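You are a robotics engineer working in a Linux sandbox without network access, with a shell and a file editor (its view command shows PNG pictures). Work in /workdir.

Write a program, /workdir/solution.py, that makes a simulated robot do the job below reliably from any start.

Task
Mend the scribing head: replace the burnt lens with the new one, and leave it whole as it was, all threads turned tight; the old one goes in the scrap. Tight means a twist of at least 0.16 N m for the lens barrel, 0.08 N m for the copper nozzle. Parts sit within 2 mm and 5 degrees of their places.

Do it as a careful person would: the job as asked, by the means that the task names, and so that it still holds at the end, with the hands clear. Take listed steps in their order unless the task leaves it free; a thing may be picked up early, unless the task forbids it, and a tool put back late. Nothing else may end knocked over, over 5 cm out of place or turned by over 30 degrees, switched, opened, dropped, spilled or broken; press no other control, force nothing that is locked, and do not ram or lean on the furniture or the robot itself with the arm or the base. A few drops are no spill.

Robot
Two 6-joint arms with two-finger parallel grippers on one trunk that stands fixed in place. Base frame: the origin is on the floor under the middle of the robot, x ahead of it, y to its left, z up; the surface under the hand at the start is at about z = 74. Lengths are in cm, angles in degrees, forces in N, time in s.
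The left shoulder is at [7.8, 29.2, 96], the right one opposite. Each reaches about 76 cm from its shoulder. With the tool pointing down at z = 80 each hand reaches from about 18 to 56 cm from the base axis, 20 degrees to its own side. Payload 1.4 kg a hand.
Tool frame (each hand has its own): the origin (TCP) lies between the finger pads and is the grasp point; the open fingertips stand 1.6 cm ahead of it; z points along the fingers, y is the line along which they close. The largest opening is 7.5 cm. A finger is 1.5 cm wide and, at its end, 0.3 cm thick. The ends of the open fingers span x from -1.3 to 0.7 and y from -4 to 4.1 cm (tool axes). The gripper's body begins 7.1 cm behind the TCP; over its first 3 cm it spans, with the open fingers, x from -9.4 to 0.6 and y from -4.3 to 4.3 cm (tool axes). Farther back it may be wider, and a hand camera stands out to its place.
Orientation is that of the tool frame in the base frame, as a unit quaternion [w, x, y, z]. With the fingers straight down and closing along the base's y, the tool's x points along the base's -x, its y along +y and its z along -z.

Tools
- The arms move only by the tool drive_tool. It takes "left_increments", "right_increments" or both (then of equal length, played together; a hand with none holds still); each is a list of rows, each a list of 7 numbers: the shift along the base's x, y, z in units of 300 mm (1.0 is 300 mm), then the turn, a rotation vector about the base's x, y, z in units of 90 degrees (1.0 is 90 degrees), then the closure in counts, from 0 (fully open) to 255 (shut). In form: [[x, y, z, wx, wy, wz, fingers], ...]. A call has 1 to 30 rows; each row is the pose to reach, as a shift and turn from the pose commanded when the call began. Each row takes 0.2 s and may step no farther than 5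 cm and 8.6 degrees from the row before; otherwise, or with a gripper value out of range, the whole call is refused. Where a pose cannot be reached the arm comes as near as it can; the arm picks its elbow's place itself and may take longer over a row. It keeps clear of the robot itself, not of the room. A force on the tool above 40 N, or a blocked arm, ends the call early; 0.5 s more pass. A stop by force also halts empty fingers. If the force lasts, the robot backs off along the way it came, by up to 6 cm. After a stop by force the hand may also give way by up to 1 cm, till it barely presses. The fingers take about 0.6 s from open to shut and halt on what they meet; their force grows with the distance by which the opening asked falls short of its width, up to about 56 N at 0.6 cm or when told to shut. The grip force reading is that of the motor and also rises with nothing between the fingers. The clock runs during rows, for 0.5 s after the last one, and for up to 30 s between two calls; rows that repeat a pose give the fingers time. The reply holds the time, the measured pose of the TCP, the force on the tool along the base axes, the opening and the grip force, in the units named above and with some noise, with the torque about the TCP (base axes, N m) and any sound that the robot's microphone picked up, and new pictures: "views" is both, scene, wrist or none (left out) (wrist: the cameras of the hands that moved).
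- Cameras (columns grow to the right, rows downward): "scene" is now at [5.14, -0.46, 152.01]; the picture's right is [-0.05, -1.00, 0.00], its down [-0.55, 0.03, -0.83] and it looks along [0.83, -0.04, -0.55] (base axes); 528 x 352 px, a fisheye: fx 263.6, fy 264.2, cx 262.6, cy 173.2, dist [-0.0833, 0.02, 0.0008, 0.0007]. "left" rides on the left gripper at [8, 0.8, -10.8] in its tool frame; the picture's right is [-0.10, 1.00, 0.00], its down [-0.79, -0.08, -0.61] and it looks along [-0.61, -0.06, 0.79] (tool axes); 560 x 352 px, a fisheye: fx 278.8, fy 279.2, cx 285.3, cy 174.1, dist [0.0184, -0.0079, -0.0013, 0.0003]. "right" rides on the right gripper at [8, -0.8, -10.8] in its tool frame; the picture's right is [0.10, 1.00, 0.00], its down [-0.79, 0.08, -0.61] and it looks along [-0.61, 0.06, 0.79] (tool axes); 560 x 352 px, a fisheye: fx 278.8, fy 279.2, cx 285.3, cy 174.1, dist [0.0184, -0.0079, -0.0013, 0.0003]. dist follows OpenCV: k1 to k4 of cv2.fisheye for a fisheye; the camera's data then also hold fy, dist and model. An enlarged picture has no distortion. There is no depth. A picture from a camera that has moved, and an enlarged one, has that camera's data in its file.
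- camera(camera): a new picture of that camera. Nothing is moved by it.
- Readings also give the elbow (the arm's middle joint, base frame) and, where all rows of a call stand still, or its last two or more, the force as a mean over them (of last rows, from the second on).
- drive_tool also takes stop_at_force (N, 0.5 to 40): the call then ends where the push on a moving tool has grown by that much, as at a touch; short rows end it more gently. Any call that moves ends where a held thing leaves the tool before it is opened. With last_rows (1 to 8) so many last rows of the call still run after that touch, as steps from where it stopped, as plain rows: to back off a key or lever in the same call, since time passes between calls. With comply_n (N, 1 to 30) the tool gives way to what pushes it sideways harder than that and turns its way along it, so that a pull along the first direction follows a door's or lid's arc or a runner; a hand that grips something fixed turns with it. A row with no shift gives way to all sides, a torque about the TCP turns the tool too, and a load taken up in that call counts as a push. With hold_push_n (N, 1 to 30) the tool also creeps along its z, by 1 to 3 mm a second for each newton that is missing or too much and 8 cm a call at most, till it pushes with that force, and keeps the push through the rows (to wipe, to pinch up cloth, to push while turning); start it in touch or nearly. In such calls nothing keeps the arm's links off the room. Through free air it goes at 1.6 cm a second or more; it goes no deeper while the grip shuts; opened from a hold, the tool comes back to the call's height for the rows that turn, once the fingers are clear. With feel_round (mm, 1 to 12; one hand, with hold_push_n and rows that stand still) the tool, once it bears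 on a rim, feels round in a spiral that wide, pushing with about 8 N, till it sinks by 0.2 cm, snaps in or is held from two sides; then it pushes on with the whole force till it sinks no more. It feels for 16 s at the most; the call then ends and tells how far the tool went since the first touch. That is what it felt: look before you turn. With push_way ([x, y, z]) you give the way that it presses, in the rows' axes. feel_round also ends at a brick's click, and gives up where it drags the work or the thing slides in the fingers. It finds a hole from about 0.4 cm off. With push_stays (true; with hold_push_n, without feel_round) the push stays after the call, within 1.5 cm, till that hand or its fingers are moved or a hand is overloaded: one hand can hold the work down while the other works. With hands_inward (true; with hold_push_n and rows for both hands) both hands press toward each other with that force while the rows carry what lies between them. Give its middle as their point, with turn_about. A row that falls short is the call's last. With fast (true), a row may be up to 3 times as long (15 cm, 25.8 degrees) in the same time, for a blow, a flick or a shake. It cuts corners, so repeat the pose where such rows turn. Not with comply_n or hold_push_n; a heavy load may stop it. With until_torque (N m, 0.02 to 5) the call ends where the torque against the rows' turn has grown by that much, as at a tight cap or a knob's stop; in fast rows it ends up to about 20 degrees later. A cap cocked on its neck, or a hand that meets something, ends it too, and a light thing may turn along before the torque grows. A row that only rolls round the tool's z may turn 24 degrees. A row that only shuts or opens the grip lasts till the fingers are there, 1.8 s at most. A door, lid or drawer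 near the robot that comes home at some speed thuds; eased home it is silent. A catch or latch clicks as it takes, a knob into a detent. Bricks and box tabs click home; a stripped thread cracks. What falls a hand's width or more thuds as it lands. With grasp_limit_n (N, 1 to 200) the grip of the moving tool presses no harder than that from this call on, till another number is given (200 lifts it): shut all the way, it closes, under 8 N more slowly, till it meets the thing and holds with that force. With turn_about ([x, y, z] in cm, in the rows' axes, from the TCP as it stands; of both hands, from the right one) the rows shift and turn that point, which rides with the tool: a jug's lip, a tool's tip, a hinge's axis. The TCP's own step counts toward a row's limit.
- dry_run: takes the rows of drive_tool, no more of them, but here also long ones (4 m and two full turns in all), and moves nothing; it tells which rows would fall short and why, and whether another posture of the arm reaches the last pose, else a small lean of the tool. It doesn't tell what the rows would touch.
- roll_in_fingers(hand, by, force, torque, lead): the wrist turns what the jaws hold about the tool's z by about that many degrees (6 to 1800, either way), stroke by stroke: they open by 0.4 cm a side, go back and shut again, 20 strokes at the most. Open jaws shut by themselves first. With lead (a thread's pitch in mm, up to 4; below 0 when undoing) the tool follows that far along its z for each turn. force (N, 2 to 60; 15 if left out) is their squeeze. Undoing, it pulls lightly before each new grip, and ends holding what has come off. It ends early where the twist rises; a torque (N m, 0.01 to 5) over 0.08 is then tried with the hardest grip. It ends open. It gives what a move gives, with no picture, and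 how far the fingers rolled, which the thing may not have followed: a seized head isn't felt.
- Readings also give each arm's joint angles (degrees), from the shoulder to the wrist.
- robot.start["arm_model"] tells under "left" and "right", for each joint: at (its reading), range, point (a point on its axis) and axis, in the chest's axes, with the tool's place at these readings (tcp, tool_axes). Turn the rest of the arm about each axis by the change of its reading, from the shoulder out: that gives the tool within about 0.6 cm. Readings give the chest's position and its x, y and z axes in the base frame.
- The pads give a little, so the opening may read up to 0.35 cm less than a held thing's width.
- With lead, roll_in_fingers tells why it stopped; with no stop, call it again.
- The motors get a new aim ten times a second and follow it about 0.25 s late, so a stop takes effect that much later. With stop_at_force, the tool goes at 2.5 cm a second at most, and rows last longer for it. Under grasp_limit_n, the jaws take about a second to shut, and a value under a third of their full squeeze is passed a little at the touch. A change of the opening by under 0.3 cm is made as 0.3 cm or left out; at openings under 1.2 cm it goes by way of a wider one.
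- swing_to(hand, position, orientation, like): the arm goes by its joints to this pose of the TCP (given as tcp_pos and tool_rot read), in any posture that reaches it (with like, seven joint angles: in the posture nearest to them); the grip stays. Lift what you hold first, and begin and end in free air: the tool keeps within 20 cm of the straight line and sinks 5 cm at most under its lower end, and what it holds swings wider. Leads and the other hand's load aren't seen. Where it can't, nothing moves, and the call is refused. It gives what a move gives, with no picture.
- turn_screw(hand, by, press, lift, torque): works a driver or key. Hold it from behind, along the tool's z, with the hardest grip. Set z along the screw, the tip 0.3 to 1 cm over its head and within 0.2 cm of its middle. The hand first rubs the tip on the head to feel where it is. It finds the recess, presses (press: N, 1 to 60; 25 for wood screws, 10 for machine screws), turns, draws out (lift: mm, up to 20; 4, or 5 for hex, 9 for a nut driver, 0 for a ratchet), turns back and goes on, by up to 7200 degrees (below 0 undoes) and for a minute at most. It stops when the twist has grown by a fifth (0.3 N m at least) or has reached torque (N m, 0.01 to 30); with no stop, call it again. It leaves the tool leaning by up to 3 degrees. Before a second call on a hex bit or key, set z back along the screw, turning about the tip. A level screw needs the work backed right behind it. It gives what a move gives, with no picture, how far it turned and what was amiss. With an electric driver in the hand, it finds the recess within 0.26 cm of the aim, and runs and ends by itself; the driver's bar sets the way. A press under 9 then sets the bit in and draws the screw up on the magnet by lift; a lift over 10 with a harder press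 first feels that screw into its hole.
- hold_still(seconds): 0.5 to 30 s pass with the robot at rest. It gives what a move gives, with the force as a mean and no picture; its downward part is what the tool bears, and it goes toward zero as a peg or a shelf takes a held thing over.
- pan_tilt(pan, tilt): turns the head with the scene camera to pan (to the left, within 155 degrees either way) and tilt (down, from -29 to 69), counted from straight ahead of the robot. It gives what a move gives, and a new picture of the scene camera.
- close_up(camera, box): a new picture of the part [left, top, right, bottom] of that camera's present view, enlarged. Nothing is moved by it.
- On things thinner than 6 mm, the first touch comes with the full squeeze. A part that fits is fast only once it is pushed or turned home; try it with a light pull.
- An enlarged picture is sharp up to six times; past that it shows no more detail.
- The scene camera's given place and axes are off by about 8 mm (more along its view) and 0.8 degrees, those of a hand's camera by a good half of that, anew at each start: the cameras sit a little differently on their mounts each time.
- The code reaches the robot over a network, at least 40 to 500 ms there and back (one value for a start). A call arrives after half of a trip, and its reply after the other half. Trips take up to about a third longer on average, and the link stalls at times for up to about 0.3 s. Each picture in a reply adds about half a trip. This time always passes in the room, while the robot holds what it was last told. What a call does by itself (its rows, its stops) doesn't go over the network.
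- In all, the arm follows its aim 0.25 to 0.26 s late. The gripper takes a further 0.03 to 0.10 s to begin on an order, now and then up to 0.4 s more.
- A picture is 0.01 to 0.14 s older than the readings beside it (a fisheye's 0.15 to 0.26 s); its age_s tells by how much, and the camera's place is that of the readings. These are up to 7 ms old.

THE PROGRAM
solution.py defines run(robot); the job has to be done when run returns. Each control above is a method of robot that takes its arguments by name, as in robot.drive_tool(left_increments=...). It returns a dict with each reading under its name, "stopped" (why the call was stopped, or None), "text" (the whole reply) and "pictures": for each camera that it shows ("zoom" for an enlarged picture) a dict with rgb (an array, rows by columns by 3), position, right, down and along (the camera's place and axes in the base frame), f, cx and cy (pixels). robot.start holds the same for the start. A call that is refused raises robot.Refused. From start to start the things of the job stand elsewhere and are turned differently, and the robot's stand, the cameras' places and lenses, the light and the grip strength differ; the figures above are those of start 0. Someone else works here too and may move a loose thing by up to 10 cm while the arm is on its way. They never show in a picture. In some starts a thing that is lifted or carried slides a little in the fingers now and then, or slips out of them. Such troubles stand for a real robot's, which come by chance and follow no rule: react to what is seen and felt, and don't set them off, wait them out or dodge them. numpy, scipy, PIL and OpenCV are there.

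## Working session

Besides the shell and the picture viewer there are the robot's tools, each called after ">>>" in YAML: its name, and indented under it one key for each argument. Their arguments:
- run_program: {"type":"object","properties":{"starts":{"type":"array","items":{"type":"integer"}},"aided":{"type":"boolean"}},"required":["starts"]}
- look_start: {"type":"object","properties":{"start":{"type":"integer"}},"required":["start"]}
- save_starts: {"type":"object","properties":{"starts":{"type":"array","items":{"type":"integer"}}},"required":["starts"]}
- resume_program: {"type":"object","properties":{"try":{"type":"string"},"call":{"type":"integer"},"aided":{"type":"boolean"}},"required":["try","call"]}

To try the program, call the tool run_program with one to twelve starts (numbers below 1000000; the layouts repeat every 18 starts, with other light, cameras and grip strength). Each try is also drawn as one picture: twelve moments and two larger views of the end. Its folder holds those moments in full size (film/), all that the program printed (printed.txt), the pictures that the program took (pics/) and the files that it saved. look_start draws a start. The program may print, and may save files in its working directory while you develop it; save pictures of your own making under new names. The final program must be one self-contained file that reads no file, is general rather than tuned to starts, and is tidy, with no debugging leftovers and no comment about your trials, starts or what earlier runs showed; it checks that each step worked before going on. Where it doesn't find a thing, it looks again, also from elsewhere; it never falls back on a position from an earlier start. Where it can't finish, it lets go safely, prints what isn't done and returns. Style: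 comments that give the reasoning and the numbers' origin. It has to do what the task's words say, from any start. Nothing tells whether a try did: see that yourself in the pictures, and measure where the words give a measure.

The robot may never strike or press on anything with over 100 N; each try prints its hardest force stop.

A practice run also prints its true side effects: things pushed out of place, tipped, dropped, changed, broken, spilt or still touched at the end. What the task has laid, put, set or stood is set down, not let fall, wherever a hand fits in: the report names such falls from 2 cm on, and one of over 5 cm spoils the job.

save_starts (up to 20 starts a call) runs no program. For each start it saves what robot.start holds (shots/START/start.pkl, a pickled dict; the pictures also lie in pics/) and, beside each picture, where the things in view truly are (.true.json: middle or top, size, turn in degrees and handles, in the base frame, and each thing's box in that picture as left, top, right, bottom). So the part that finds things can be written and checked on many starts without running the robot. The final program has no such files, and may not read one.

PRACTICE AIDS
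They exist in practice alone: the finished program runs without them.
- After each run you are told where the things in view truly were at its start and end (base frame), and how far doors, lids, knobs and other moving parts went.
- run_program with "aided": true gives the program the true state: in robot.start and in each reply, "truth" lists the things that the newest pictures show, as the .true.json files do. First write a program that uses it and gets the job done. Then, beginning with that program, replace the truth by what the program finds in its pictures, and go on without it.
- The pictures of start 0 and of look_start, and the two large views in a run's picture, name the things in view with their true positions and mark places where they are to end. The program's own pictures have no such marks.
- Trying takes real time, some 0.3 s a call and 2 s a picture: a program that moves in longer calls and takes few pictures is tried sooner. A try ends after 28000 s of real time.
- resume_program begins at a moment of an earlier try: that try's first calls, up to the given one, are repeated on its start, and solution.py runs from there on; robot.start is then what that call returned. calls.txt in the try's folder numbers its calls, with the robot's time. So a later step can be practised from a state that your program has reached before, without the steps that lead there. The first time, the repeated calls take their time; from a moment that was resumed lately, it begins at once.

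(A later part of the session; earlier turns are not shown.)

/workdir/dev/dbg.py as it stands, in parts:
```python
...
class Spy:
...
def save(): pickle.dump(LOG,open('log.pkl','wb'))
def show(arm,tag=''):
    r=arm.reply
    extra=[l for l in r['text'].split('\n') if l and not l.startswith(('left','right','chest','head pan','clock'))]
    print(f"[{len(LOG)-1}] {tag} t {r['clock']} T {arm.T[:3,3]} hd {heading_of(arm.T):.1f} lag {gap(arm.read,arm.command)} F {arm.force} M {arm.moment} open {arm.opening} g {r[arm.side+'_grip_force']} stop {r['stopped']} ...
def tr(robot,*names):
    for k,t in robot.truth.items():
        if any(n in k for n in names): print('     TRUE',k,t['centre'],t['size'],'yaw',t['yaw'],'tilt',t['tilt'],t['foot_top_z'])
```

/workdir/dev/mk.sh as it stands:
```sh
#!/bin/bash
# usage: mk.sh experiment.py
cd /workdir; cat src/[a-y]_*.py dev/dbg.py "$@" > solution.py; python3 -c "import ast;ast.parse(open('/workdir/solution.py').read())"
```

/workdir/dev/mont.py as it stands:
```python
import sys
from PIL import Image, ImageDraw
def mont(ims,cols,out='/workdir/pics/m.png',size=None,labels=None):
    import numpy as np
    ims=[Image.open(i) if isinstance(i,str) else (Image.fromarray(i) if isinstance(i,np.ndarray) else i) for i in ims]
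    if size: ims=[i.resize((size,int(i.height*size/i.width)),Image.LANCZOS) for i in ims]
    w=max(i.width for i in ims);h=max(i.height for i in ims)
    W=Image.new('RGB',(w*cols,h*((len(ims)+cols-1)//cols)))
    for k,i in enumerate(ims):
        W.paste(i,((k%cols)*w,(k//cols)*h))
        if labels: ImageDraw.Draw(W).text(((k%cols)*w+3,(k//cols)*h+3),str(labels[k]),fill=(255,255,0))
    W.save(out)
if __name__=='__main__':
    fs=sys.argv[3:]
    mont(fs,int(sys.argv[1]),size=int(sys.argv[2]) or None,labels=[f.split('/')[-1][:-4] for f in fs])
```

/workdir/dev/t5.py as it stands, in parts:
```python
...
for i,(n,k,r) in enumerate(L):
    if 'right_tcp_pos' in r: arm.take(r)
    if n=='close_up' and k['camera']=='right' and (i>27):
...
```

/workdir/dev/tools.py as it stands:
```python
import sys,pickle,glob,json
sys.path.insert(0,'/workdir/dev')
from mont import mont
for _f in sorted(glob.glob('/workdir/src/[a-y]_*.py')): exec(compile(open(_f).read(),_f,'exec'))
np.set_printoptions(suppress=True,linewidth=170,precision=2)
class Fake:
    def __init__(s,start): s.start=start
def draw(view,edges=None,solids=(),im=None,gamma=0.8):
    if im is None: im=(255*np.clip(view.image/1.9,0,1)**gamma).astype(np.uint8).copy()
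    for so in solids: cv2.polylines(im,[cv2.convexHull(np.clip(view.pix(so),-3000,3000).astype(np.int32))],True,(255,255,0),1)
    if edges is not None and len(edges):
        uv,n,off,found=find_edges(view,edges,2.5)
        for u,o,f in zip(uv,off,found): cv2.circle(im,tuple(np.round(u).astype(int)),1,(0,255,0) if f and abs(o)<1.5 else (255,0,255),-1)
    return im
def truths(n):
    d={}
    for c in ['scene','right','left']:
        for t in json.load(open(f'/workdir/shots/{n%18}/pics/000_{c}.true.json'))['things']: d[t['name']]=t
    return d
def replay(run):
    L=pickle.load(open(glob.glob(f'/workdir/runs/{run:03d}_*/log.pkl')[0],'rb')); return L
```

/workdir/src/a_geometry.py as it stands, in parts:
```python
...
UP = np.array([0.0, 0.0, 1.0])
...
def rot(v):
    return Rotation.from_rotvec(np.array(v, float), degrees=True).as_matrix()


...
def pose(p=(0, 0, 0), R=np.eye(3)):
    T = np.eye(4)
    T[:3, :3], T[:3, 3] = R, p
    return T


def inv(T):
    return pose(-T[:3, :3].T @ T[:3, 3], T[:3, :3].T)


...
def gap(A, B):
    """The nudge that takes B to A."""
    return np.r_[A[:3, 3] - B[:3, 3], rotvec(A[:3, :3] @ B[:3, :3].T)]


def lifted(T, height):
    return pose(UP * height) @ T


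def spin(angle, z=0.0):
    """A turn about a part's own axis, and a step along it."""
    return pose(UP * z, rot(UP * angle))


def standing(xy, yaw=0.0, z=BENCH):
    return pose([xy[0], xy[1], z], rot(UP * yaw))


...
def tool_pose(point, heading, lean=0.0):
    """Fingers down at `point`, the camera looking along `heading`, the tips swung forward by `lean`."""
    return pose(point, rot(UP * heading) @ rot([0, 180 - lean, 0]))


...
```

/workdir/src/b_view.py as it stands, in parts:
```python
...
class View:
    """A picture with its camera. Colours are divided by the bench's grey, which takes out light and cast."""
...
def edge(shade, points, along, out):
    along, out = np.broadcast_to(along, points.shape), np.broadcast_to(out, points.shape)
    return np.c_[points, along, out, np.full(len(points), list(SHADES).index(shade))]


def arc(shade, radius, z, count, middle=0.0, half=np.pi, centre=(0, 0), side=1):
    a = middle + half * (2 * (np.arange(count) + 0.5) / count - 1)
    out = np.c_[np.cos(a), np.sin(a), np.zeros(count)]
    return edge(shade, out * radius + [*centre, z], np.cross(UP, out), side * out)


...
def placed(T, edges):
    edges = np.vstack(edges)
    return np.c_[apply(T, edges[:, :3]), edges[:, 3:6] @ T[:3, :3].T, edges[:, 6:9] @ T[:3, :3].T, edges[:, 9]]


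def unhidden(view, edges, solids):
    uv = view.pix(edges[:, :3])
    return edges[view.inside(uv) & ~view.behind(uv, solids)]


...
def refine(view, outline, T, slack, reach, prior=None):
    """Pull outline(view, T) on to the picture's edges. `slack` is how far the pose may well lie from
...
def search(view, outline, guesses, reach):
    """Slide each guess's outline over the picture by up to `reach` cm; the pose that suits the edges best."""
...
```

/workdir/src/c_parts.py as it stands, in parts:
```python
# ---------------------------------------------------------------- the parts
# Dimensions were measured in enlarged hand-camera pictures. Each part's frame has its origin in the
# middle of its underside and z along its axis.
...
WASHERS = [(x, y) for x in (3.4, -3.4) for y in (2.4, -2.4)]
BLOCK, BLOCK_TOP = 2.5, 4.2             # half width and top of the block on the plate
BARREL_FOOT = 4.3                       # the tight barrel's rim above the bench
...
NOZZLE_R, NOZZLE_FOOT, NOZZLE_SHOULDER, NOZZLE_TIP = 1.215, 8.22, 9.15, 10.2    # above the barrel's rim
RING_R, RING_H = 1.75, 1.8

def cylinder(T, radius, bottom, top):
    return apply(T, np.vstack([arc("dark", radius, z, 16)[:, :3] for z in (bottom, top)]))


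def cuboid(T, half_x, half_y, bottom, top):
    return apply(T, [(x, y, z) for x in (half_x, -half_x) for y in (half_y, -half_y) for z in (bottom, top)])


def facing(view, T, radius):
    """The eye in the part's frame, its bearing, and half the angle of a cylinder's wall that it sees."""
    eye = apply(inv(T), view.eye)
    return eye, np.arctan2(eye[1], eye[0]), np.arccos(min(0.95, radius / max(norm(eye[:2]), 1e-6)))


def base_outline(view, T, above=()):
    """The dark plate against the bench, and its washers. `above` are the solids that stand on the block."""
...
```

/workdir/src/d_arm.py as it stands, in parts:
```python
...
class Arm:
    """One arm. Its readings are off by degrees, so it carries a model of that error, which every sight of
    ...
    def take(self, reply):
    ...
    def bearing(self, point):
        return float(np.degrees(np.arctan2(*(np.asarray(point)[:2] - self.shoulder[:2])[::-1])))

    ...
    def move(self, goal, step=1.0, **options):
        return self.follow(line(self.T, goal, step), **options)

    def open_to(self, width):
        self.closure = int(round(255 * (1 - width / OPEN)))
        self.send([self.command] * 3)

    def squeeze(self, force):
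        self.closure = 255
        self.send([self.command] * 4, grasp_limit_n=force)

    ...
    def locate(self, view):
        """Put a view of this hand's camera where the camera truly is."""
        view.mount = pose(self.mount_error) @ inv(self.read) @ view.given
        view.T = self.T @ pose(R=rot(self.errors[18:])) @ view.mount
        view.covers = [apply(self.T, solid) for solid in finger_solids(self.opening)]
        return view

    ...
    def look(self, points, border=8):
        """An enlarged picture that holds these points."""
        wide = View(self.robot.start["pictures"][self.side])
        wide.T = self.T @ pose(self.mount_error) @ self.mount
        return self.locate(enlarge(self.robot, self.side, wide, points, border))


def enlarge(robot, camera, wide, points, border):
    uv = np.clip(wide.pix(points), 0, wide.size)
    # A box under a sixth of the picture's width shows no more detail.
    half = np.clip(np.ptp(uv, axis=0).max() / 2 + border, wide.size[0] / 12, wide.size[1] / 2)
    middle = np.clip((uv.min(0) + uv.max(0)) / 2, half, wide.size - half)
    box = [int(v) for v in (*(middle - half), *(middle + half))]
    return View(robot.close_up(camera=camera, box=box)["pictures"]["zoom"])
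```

View /workdir/pics/m.png

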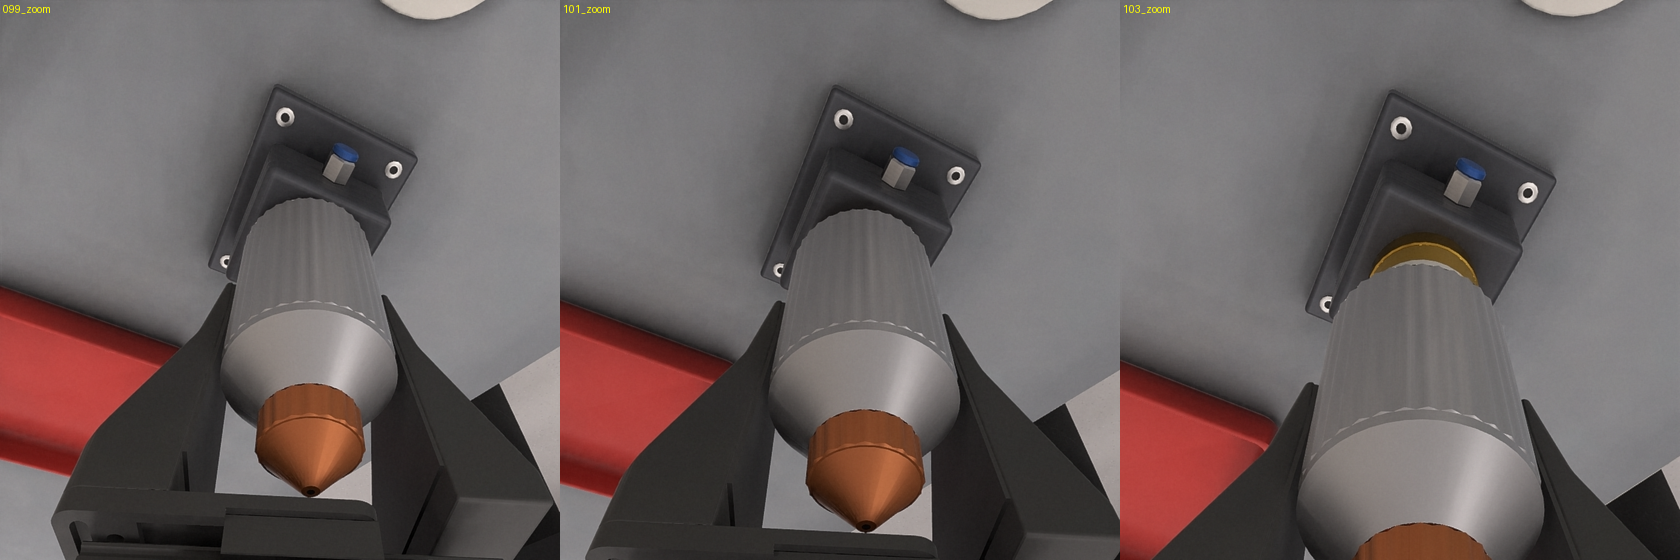

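```bash
cd /workdir; python3 - <<'EOF'
s=open('dev/dbg.py').read()
s=s.replace("if any(n in k for n in names):","if any(n in k for n in names) and 'centre' in t:")
open('dev/dbg.py','w').write(s)
EOF
cat > dev/e5.py <<'EOF'
def run(robot):
    robot=Spy(robot)
    try: main(robot)
    finally: save()
def oldarm(robot):
    L=pickle.load(open('/workdir/runs/007_start2/log.pkl','rb'))
    st=robot.start; robot.start=L[0][2]
    arm=Arm(robot,'right'); arm.take(st); arm.command=arm.read
    arm.mount_error=np.array([0.58,-0.28,-0.98])
    arm.errors=np.array([0,-0.93,0.86,-3.17,0.26,4.11,-0.21,0.01,-0.06,-0.03,0.01,-0.04,0,0.01,0.03,0.09,-0.25,0,-0.45,0.5,0.01])
    return arm
ALL=('lens','ring','head','window')
def main(robot):
    arm=oldarm(robot); arm.closure=255
    T=arm.T; H=standing([40.7,-15.5],-71); b=arm.bearing(H[:3,3])
    arm.move(lifted(T,2),0.4); show(arm); arm.look(cuboid(H,4.4,3.4,0,8)); tr(robot,*ALL)
    arm.move(lifted(T,5),0.4); show(arm); arm.look(cuboid(H,4.4,3.4,0,8)); tr(robot,*ALL)
    arm.move(tool_pose([33,-25,92],b+90),2); arm.move(tool_pose([33,-25,79.5],b+90),2); show(arm)
    arm.move(tool_pose([33,-25,78.3],b+90),.3); show(arm); arm.open_to(7.5); arm.move(tool_pose([33,-25,90],b+90),3)
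    for hd,z,lean,back in ((0,15,0,0),(-60,13,20,0),(-30,9,40,2),(-60,7,45,4)):
        d=rot(UP*(b+hd))[:,0]
        arm.move(tool_pose(H[:3,3]+[0,0,15]-back*d,b+hd,lean),3)
        arm.move(tool_pose(H[:3,3]+[0,0,z]-back*d,b+hd,lean),3); show(arm)
        arm.look(cuboid(H,4.4,3.4,0,12)); arm.look(cylinder(H,2,4,11),2)
    tr(robot,*ALL)
    arm.move(tool_pose(H[:3,3]+[0,0,15]-back*d,b+hd,lean),3)
EOF
dev/mk.sh dev/e5.py
```

```text
(no output)
```

>>> resume_program:
  try: "009_start2"
  call: 79
  aided: true

```text
start 2: the program ran to its end; ended at 210 s after 26 calls; force stops 2, the hardest at 40 N; side effects: none; picture: runs/010_start2/film.png
truly, at the start (base frame, cm): scribing head middle [40.4, -15.5, 76.6], turned -141.0 degrees; lens middle [36.5, -33.1, 74.9], turned 148.0 degrees; lens barrel middle [40.4, -15.5, 82.7], turned -141.0 degrees; copper nozzle middle [40.4, -15.5, 87.5], turned -141.0 degrees; scrap top [42.3, 2.1, 74.4], turned 108.0 degrees; red hose plug middle [35.3, 36.8, 74.7], turned -180.0 degrees; green hose plug middle [31.1, 38.3, 74.7], turned -180.0 degrees; yellow hose plug middle [39.5, 38.3, 74.7], turned -180.0 degrees; lens coaster middle [43.5, -26.0, 74.3], turned -90.0 degrees; white hose plug middle [43.7, 36.8, 74.7], turned -180.0 degrees; blue hose plug middle [47.9, 38.3, 74.7], turned -180.0 degrees; leaflet middle [60.5, -12.2, 88.3], turned -94.0 degrees; scrap tray middle [42.3, 2.1, 75.1], turned -72.0 degrees
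truly, at the end (base frame, cm): scribing head middle [39.6, -15.5, 76.6], turned -71.0 degrees; lens middle [36.5, -33.1, 74.9], turned 148.0 degrees; spacer ring middle [39.7, -15.5, 81.1], turned -71.0 degrees; cover window middle [39.7, -15.5, 82.5], turned -71.0 degrees; gas ring middle [39.7, -15.5, 83.9], turned -71.0 degrees; lens barrel middle [32.1, -25.4, 78.4], turned -159.0 degrees; copper nozzle middle [32.1, -25.4, 83.2], turned -159.0 degrees; burnt lens middle [39.6, -15.5, 79.7], turned -71.0 degrees; scrap top [42.3, 2.1, 74.4], turned 108.0 degrees; lens coaster middle [43.5, -26.0, 74.3], turned -90.0 degrees; scrap tray middle [42.3, 2.1, 75.1], turned -72.0 degrees; leaflet middle [60.5, -12.2, 88.3], turned -94.0 degrees; red hose plug middle [35.3, 36.8, 74.7], turned -180.0 degrees; green hose plug middle [31.1, 38.3, 74.7], turned -180.0 degrees; yellow hose plug middle [39.5, 38.3, 74.7], turned -180.0 degrees; white hose plug middle [43.7, 36.8, 74.7], turned -180.0 degrees
t 0 [74.0, 79.2]
     TRUE lens [36.5, -33.1, 74.9] [3.5, 3.5, 1.8] yaw 148.0 tilt 0 [74.0, 75.8]
     TRUE spacer ring [39.7, -15.5, 81.1] [3.5, 3.5, 1.8] yaw -71.0 tilt 0 [80.2, 82.0]
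     TRUE lens barrel [40.1, -15.6, 92.4] [4.7, 4.7, 8.9] yaw -145.0 tilt 1 [88.0, 96.9]
     TRUE burnt lens [39.6, -15.5, 79.7] [3.5, 3.5, 1.8] yaw -71.0 tilt 0 [78.8, 80.6]
     TRUE lens coaster [43.5, -26.0, 74.3] [6.4, 6.4, 0.6] yaw -90.0 tilt 0 [74.0, 74.6]
     TRUE cover window [39.7, -15.5, 82.5] [3.5, 3.5, 1.8] yaw -71.0 tilt 0 [81.6, 83.4]
     TRUE gas ring [39.7, -15.5, 83.9] [3.5, 3.5, 1.8] yaw -71.0 tilt 0 [83.0, 84.8]
[6]  t 181.3 T [ 33.08 -25.04  79.7 ] hd 112.9 lag [ 0.08 -0.04  0.2  -0.44 -0.13  0.24] F [-0.2 -0.7  0. ] M [ 0.03  0.02 -0.02] open 4.64 g 27.0 stop None ['stops so far: 2, the hardest at 40 N']
[7]  t 183.2 T [ 33.1  -24.97  78.6 ] hd 113.1 lag [ 0.11  0.02  0.3  -0.53 -0.07  0.4 ] F [ 0.4  0.2 -1. ] M [ 0.02  0.04 -0.01] open 4.64 g 27.0 stop None ['stops so far: 2, the hardest at 40 N']
[11]  t 192.8 T [ 40.95 -15.66  89.34] hd 23.1 lag [ 0.25 -0.15  0.35  0.    0.7   0.43] F [-2.42 -1.34 -0.33] M [-0.01 -0.05 -0.01] open 7.45 g 0.0 stop None ['stops so far: 2, the hardest at 40 N']
[15]  t 198.6 T [ 40.88 -15.61  87.38] hd -37.1 lag [ 0.18 -0.1   0.39  0.37  0.75  0.15] F [0.4 0.  0.2] M [-0.02  0.02  0.02] open 7.45 g 0.1 stop None ['stops so far: 2, the hardest at 40 N']
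[19]  t 203.6 T [ 38.89 -15.41  83.36] hd -7.2 lag [ 0.16 -0.16  0.37  0.07  0.98  0.08] F [0.3 0.4 1.2] M [0.02 0.05 0.  ] open 7.45 g 0.2 stop None ['stops so far: 2, the hardest at 40 N']
[23]  t 208.1 T [ 37.76 -12.95  81.28] hd -37.3 lag [ 0.23  0.13  0.27  0.79  0.78 -0.03] F [-0.7 -0.5  1. ] M [0.01 0.03 0.08] open 7.45 g 0.0 stop None ['stops so far: 2, the hardest at 40 N']
     TRUE scribing head [39.6, -15.5, 76.6] [8.4, 6.4, 5.2] yaw -71.0 tilt 0 [74.0, 79.2]
     TRUE lens [36.5, -33.1, 74.9] [3.5, 3.5, 1.8] yaw 148.0 tilt 0 [74.0, 75.8]
     TRUE spacer ring [39.7, -15.5, 81.1] [3.5, 3.5, 1.8] yaw -71.0 tilt 0 [80.2, 82.0]
     TRUE lens barrel [32.1, -25.4, 78.4] [4.7, 4.7, 8.9] yaw -159.0 tilt 0 [74.0, 82.8]
     TRUE burnt lens [39.6, -15.5, 79.7] [3.5, 3.5, 1.8] yaw -71.0 tilt 0 [78.8, 80.6]
     TRUE lens coaster [43.5, -26.0, 74.3] [6.4, 6.4, 0.6] yaw -90.0 tilt 0 [74.0, 74.6]
     TRUE cover window [39.7, -15.5, 82.5] [3.5, 3.5, 1.8] yaw -71.0 tilt 0 [81.6, 83.4]
     TRUE gas ring [39.7, -15.5, 83.9] [3.5, 3.5, 1.8] yaw -71.0 tilt 0 [83.0, 84.8]
```

```bash
cd /workdir; cat runs/010*/printed.txt | cut -c1-200; python3 dev/mont.py 4 0 $(ls runs/010_start2/pics/*zoom.png | tail -8)
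```

```text
[1]  t 173.6 T [ 41.1  -15.48  89.48] hd 127.4 lag [ 0.1   0.    0.14  0.04  0.11 -0.15] F [-2.1 -1.8 -1.8] M [ 0.01  0.01 -0.02] open 4.64 g 26.7 stop None ['stops so far: 2, the hardest at 40 N']
     TRUE scribing head [39.6, -15.5, 76.6] [8.4, 6.4, 5.2] yaw -71.0 tilt 0 [74.0, 79.2]
     TRUE lens [36.5, -33.1, 74.9] [3.5, 3.5, 1.8] yaw 148.0 tilt 0 [74.0, 75.8]
     TRUE spacer ring [39.7, -15.5, 81.1] [3.5, 3.5, 1.8] yaw -71.0 tilt 0 [80.2, 82.0]
     TRUE lens barrel [40.0, -15.6, 89.5] [4.7, 4.7, 8.9] yaw -145.0 tilt 1 [85.1, 94.0]
     TRUE burnt lens [39.6, -15.5, 79.7] [3.5, 3.5, 1.8] yaw -71.0 tilt 0 [78.8, 80.6]
     TRUE lens coaster [43.5, -26.0, 74.3] [6.4, 6.4, 0.6] yaw -90.0 tilt 0 [74.0, 74.6]
     TRUE cover window [39.7, -15.5, 82.5] [3.5, 3.5, 1.8] yaw -71.0 tilt 0 [81.6, 83.4]
[3]  t 176.4 T [ 41.1  -15.43  92.37] hd 127.6 lag [ 0.09  0.06  0.03 -0.12  0.31  0.  ] F [ 0.3  0.  -2.5] M [ 0.04 -0.03  0.  ] open 4.64 g 26.6 stop None ['stops so far: 2, the hardest at 40 N']
     TRUE scribing head [39.6, -15.5, 76.6] [8.4, 6.4, 5.2] yaw -71.0 tilt 0 [74.0, 79.2]
     TRUE lens [36.5, -33.1, 74.9] [3.5, 3.5, 1.8] yaw 148.0 tilt 0 [74.0, 75.8]
     TRUE spacer ring [39.7, -15.5, 81.1] [3.5, 3.5, 1.8] yaw -71.0 tilt 0 [80.2, 82.0]
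     TRUE lens barrel [40.1, -15.6, 92.4] [4.7, 4.7, 8.9] yaw -145.0 tilt 1 [88.0, 96.9]
     TRUE burnt lens [39.6, -15.5, 79.7] [3.5, 3.5, 1.8] yaw -71.0 tilt 0 [78.8, 80.6]
     TRUE lens coaster [43.5, -26.0, 74.3] [6.4, 6.4, 0.6] yaw -90.0 tilt 0 [74.0, 74.6]
     TRUE cover window [39.7, -15.5, 82.5] [3.5, 3.5, 1.8] yaw -71.0 tilt 0 [81.6, 83.4]
     TRUE gas ring [39.7, -15.5, 83.9] [3.5, 3.5, 1.8] yaw -71.0 tilt 0 [83.0, 84.8]
[6]  t 181.3 T [ 33.08 -25.04  79.7 ] hd 112.9 lag [ 0.08 -0.04  0.2  -0.44 -0.13  0.24] F [-0.2 -0.7  0. ] M [ 0.03  0.02 -0.02] open 4.64 g 27.0 stop None ['stops so far: 2, the hardest at 40 N']
[7]  t 183.2 T [ 33.1  -24.97  78.6 ] hd 113.1 lag [ 0.11  0.02  0.3  -0.53 -0.07  0.4 ] F [ 0.4  0.2 -1. ] M [ 0.02  0.04 -0.01] open 4.64 g 27.0 stop None ['stops so far: 2, the hardest at 40 N']
[11]  t 192.8 T [ 40.95 -15.66  89.34] hd 23.1 lag [ 0.25 -0.15  0.35  0.    0.7   0.43] F [-2.42 -1.34 -0.33] M [-0.01 -0.05 -0.01] open 7.45 g 0.0 stop None ['stops so far: 2, the hardest at 40 N']
[15]  t 198.6 T [ 40.88 -15.61  87.38] hd -37.1 lag [ 0.18 -0.1   0.39  0.37  0.75  0.15] F [0.4 0.  0.2] M [-0.02  0.02  0.02] open 7.45 g 0.1 stop None ['stops so far: 2, the hardest at 40 N']
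[19]  t 203.6 T [ 38.89 -15.41  83.36] hd -7.2 lag [ 0.16 -0.16  0.37  0.07  0.98  0.08] F [0.3 0.4 1.2] M [0.02 0.05 0.  ] open 7.45 g 0.2 stop None ['stops so far: 2, the hardest at 40 N']
[23]  t 208.1 T [ 37.76 -12.95  81.28] hd -37.3 lag [ 0.23  0.13  0.27  0.79  0.78 -0.03] F [-0.7 -0.5  1. ] M [0.01 0.03 0.08] open 7.45 g 0.0 stop None ['stops so far: 2, the hardest at 40 N']
     TRUE scribing head [39.6, -15.5, 76.6] [8.4, 6.4, 5.2] yaw -71.0 tilt 0 [74.0, 79.2]
     TRUE lens [36.5, -33.1, 74.9] [3.5, 3.5, 1.8] yaw 148.0 tilt 0 [74.0, 75.8]
     TRUE spacer ring [39.7, -15.5, 81.1] [3.5, 3.5, 1.8] yaw -71.0 tilt 0 [80.2, 82.0]
     TRUE lens barrel [32.1, -25.4, 78.4] [4.7, 4.7, 8.9] yaw -159.0 tilt 0 [74.0, 82.8]
     TRUE burnt lens [39.6, -15.5, 79.7] [3.5, 3.5, 1.8] yaw -71.0 tilt 0 [78.8, 80.6]
     TRUE lens coaster [43.5, -26.0, 74.3] [6.4, 6.4, 0.6] yaw -90.0 tilt 0 [74.0, 74.6]
     TRUE cover window [39.7, -15.5, 82.5] [3.5, 3.5, 1.8] yaw -71.0 tilt 0 [81.6, 83.4]
     TRUE gas ring [39.7, -15.5, 83.9] [3.5, 3.5, 1.8] yaw -71.0 tilt 0 [83.0, 84.8]
```

View /workdir/pics/m.png

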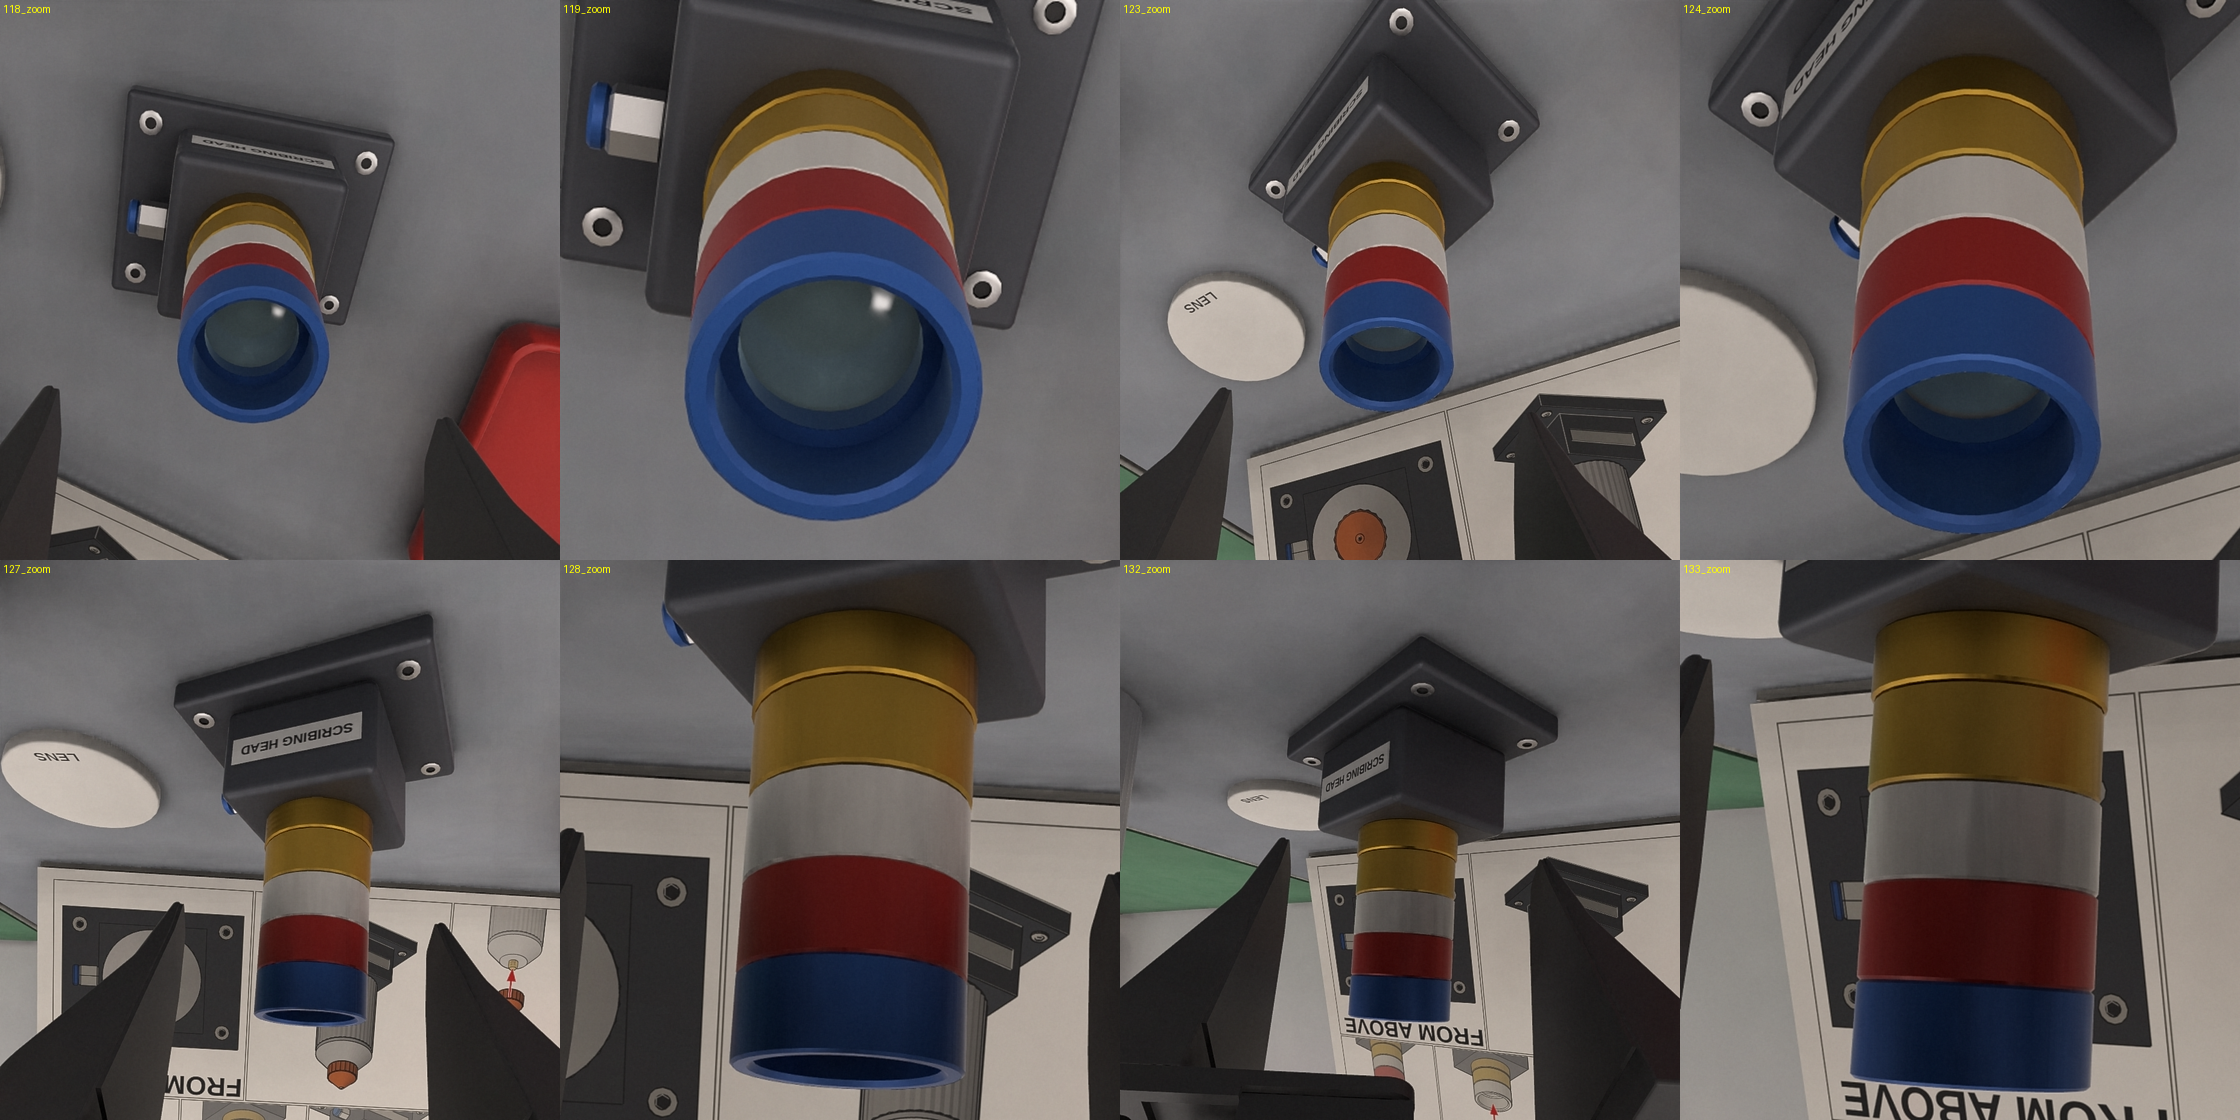

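```bash
cd /workdir; cat >> src/c_parts.py <<'EOF'
def ring_outline(view, T, shade, bare=True):
    """A ring's wall against what lies around it, and the rims of its top if no other ring stands there."""
    _, bearing, half = facing(view, T, RING_R)
    edges = [arc(shade, RING_R - BEVEL, SPIGOT + BEVEL, 24, bearing, 0.92 * half)]
    for out in arc(shade, 1, 0, 2, bearing, 2 * half)[:, :3]:
        edges.append(edge(shade, RING_R * out + np.outer(np.linspace(SPIGOT + 0.2, RING_H - 0.2, 6), UP), UP, out))
    if bare:
        edges.append(arc(shade, RING_R - BEVEL, RING_H - BEVEL, 28, bearing + np.pi, 0.95 * (np.pi - half)))
        edges.append(arc("light", MOUTH_R, RING_H, 16, bearing, 1.0, side=-1))
    return unhidden(view, placed(T, edges), view.covers)


def pile_outline(view, T, shades):
    """Rings nested in each other, from the bottom up."""
    return np.vstack([ring_outline(view, T @ spin(0, PITCH * i), shade, i == len(shades) - 1)
                      for i, shade in enumerate(shades)])


EOF
sed -i 's/^RING_R, RING_H = 1.75, 1.8$/RING_R, RING_H, BEVEL, MOUTH_R = 1.75, 1.8, 0.02, 1.42\nSPIGOT, PITCH, SEAT = 0.4, 1.4, 4.8/' src/c_parts.py
cat > dev/t7.py <<'EOF'
from tools import *
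from scipy.optimize import least_squares
L=replay(10); L0=replay(7)
arm=Arm(Fake(L0[0][2]),'right'); arm.mount_error=np.array([0.58,-0.28,-0.98])
arm.errors=np.array([0,-0.93,0.86,-3.17,0.26,4.11,-0.21,0.01,-0.06,-0.03,0.01,-0.04,0,0.01,0.03,0.09,-0.25,0,-0.45,0.5,0.01])
H=standing([40.7,-15.5],-71); ims=[]; V=[]
S=['brass','white','red','blue']
for i,(n,k,r) in enumerate(L):
    if 'right_tcp_pos' in r: arm.take(r)
    if n=='close_up' and i>10:
        v=arm.locate(View(r['pictures']['zoom']))
        if L[i-1][0]!='close_up':
            o=lambda v,T:base_outline(v,T,[cylinder(T,1.8,4.2,10.8)])
            f=refine(v,o,search(v,o,[H],1.0),[1,1,1,2,2,3],.3); B=f.T; print(i,'base',gap(B,H),round(f.share,2))
        o2=lambda v,T:pile_outline(v,T,S)
        g=refine(v,o2,B@spin(0,SEAT),[1,1,1,2,2,.01],.2); print('    pile',gap(g.T,B@spin(0,SEAT)),round(g.share,2),np.sqrt(np.diag(g.doubt)))
        ims.append(draw(v,np.vstack([o(v,B),o2(v,g.T)]))); V.append((v,B,g.T))
mont(ims[:6],3)
EOF
cd dev; python3 t7.py
```

```text
12 base [ 0.07  0.04  0.03 -0.07  0.15 -0.55] 0.98
    pile [ 0.07 -0.03 -0.11 -0.2   0.23 -0.  ] 0.76 [0.01 0.01 0.02 0.11 0.14 0.01]
    pile [ 0.06 -0.02 -0.08 -0.02  0.19 -0.  ] 0.76 [0.01 0.   0.01 0.06 0.07 0.01]
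16 base [ 0.09 -0.06 -0.03 -0.32 -0.07 -0.43] 0.89
    pile [ 0.1  -0.04 -0.14  0.12  0.32 -0.  ] 0.76 [0.01 0.01 0.01 0.13 0.16 0.01]
    pile [ 0.1  -0.04 -0.12  0.08  0.33  0.  ] 0.73 [0.01 0.01 0.01 0.08 0.09 0.01]
20 base [ 0.35 -0.04 -0.04 -0.66 -0.8  -1.44] 0.82
    pile [ 0.15 -0.01 -0.06  0.56  0.56  0.  ] 0.84 [0.02 0.01 0.01 0.11 0.14 0.01]
    pile [ 0.12 -0.01 -0.04  0.5   0.41 -0.  ] 0.81 [0.01 0.01 0.   0.06 0.07 0.01]
24 base [ 0.31 -0.09  0.14 -0.26 -0.22 -0.56] 0.92
    pile [ 0.2  -0.13 -0.04 -0.95 -0.92  0.  ] 0.79 [0.02 0.02 0.01 0.18 0.25 0.01]
    pile [ 0.13 -0.07 -0.01 -1.47 -1.76 -0.  ] 0.76 [0.01 0.01 0.   0.08 0.09 0.01]
```

View /workdir/pics/m.png

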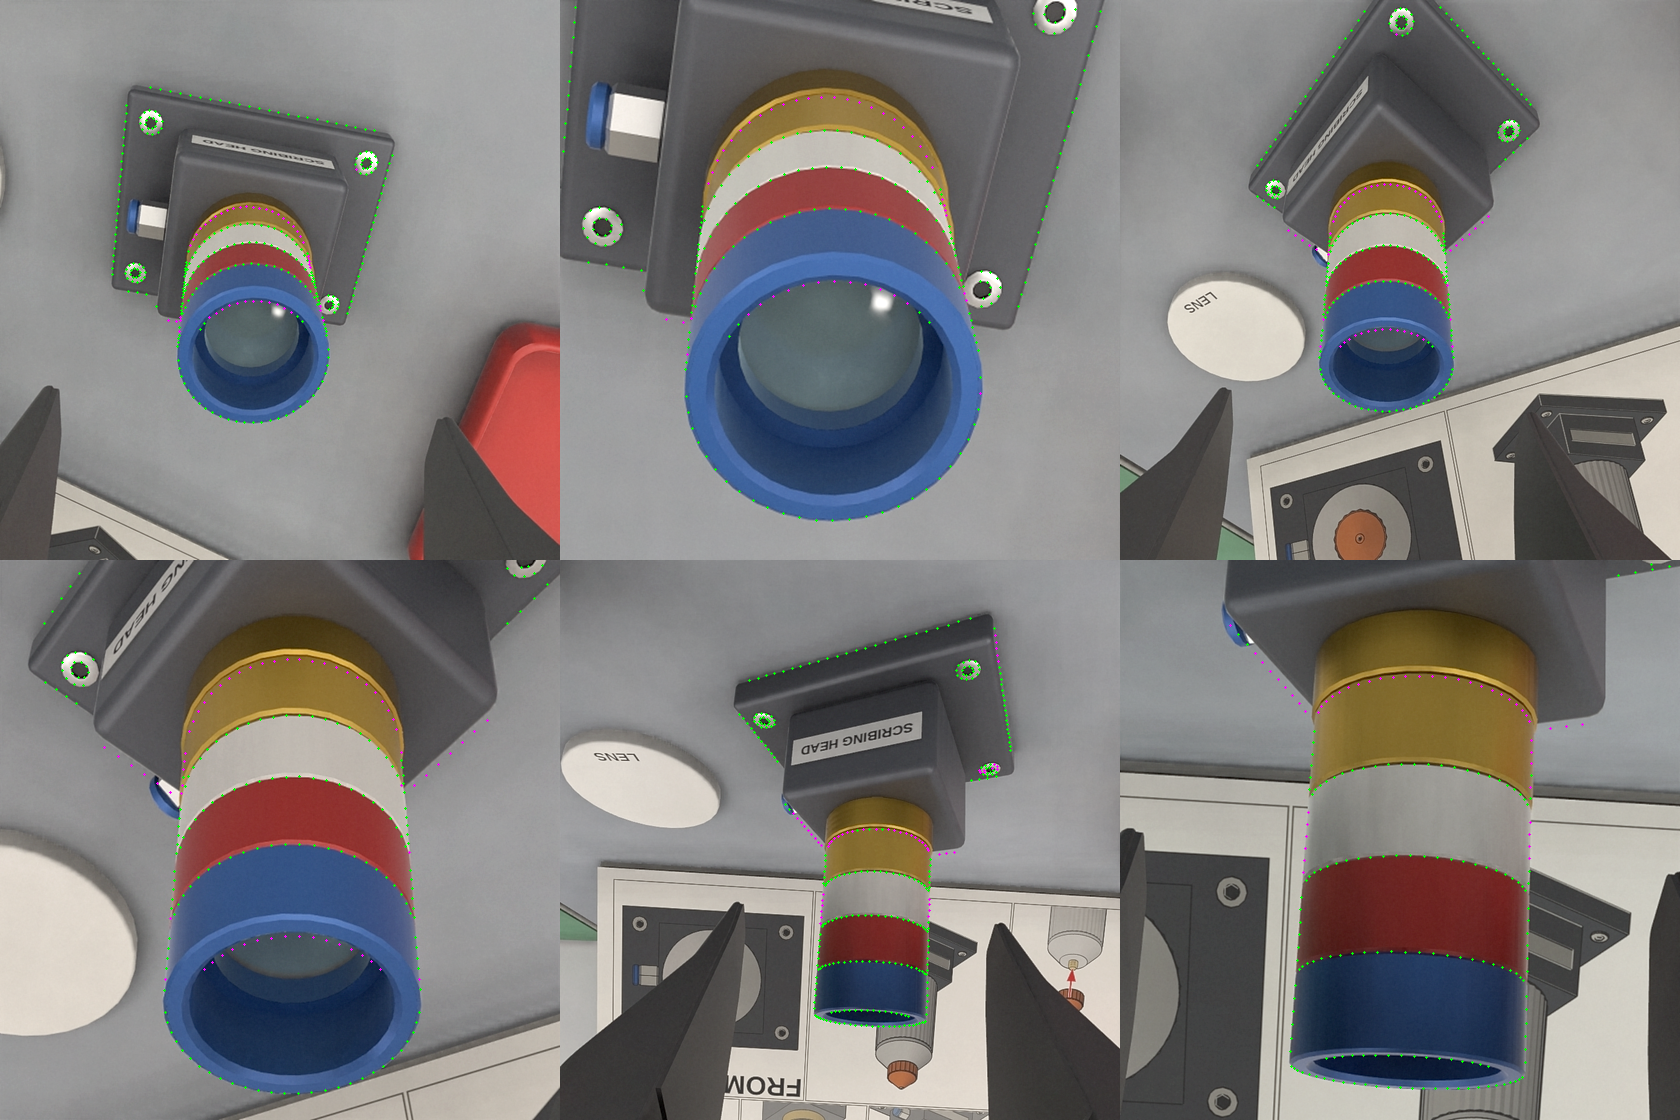

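```bash
cd /workdir; sed -i 's/1.75, 1.8, 0.02, 1.42/1.75, 1.8, 0.02, 1.52/; s/^BLOCK, BLOCK_TOP = 2.5, 4.2 /BLOCK, BLOCK_TOP = 2.3, 4.2 /' src/c_parts.py
python3 - <<'EOF'
s=open('dev/e5.py').read()
s=s[:s.index("def main")]
s+='''
def grip_pose(P,hd,lean): return tool_pose(P,hd,lean)@pose([0.0,0,-1.0])
def see_pile(arm,T,S,reach=1.5,extra=None):
    v=arm.look(cylinder(T,1.8+reach*.6,0,1.4*len(S)+.4),6)
    o=lambda v,T:pile_outline(v,T,S)
    g=refine(v,o,search(v,o,[T],reach),[1,1,.15,1,1,.01],.2,T)
    print('    pile',S,gap(g.T,T),round(g.share,2),np.sqrt(np.diag(g.doubt)) if g.share else ''); return g.T
def see_base(arm,H,top):
    v=arm.look(cuboid(H,4.4,3.4,0,top*.7),6)
    o=lambda v,T:base_outline(v,T,[cylinder(T,1.8,4.2,top)])
    f=refine(v,o,search(v,o,[H],1.0),[1,1,1,2,2,3],.3); print('    base',gap(f.T,H),round(f.share,2)); return f.T
def lev(T): return pose(T[:3,3])
def main(robot):
    arm=oldarm(robot); arm.closure=255
    T=arm.T; H=standing([40.7,-15.5],-71); b=arm.bearing(H[:3,3])
    arm.move(lifted(T,3.2),0.8)
    arm.move(tool_pose([31,-24,90],b+90),3,); arm.move(tool_pose([31,-24,79.3],b+90),3)
    arm.move(tool_pose([31,-24,78.3],b+90),.5); arm.open_to(6.0); arm.move(tool_pose([31,-24,88],b+90),3)
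    S=['white','red','blue']; hd=b-40
    arm.move(grip_pose(H[:3,3]+[0,0,13],hd,15),3); H=see_base(arm,H,10.8)
    W=lev(see_pile(arm,lev(H)@spin(0,SEAT+PITCH),S))
    arm.move(grip_pose(W[:3,3]+[0,0,1.25],hd,15),1.5); show(arm); W=see_pile(arm,W,S,.5)
    arm.move(grip_pose(W[:3,3]+[0,0,1.25],hd,15),1.5); arm.squeeze(15); show(arm); W=see_pile(arm,W,S,.5); tr(robot,*ALL)
    hold=inv(arm.T)@W
    arm.move(lifted(arm.T,2.5),.5); show(arm); W=see_pile(arm,arm.T@hold,S,.5); see_base(arm,H,9); tr(robot,*ALL)
    arm.move(grip_pose([31,-7,83],hd,15),2); arm.move(grip_pose([31,-7,76.5],hd,15),2); W=see_pile(arm,arm.T@hold,S,.5)
    arm.move(grip_pose([31,-7,75.25],hd,15),.4); show(arm); arm.open_to(5.5); see_pile(arm,pose([31,-7,74]),S,.5); tr(robot,*ALL)
    arm.move(grip_pose([31,-7,83],hd,15),3); see_pile(arm,pose([31,-7,74]),S,.5)
    S=['brass']; hd=b-30
    arm.move(grip_pose(H[:3,3]+[0,0,9.5],hd,15),3); H=see_base(arm,H,6.6); W=lev(see_pile(arm,lev(H)@spin(0,SEAT),S,.3))
    arm.move(grip_pose(lev(H)[:3,3]+[0,0,SEAT+1.25],hd,15),1.5); arm.squeeze(15); show(arm); hold=inv(arm.T)@lev(H)@spin(0,SEAT)
    arm.move(lifted(arm.T,2.5),.5); see_pile(arm,arm.T@hold,S,.5); see_base(arm,H,5.2); tr(robot,*ALL)
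    arm.move(grip_pose([42,1,82],b+20,15),3); arm.look(cuboid(pose([43,2,74]),7,7,0,2)); arm.move(grip_pose([42,1,76.7],b+20,15),2)
    arm.move(grip_pose([42,1,75.65],b+20,15),.4); arm.open_to(5.5); arm.move(grip_pose([42,1,80],b+20,15),3); see_pile(arm,pose([42,1,74.4]),S,.5); tr(robot,*ALL)
    arm.move(grip_pose([42,-5,85],b,15),3); arm.move(grip_pose(H[:3,3]+[0,0,8],b,15),3);  H=see_base(arm,H,5.2); arm.look(cylinder(H,2,4,5.5),3)
    arm.move(grip_pose(H[:3,3]+[0,0,14],b,15),3); arm.move(grip_pose([39,-33,88],-70,15),3); arm.move(grip_pose([37.4,-33.2,79],-70,15),3)
    W=lev(see_pile(arm,pose([37.4,-33.2,74]),S,2)); W[2,3]=74
    arm.move(grip_pose(W[:3,3]+[0,0,1.25],-70,15),1.5); W=see_pile(arm,W,S,.5); arm.squeeze(15); show(arm); hold=inv(arm.T)@W
    arm.move(grip_pose([39,-33,88],-70,15),3); see_pile(arm,arm.T@hold,S,.5);  arm.move(grip_pose(H[:3,3]+[0,0,14],b-30,15),3)
    arm.move(grip_pose(H[:3,3]+[0,0,8.5],b-30,15),3); see_pile(arm,arm.T@hold,S,.5); see_base(arm,H,5.2); tr(robot,*ALL)
'''
open('dev/e6.py','w').write(s)
EOF
dev/mk.sh dev/e6.py
```

```text
(no output)
```

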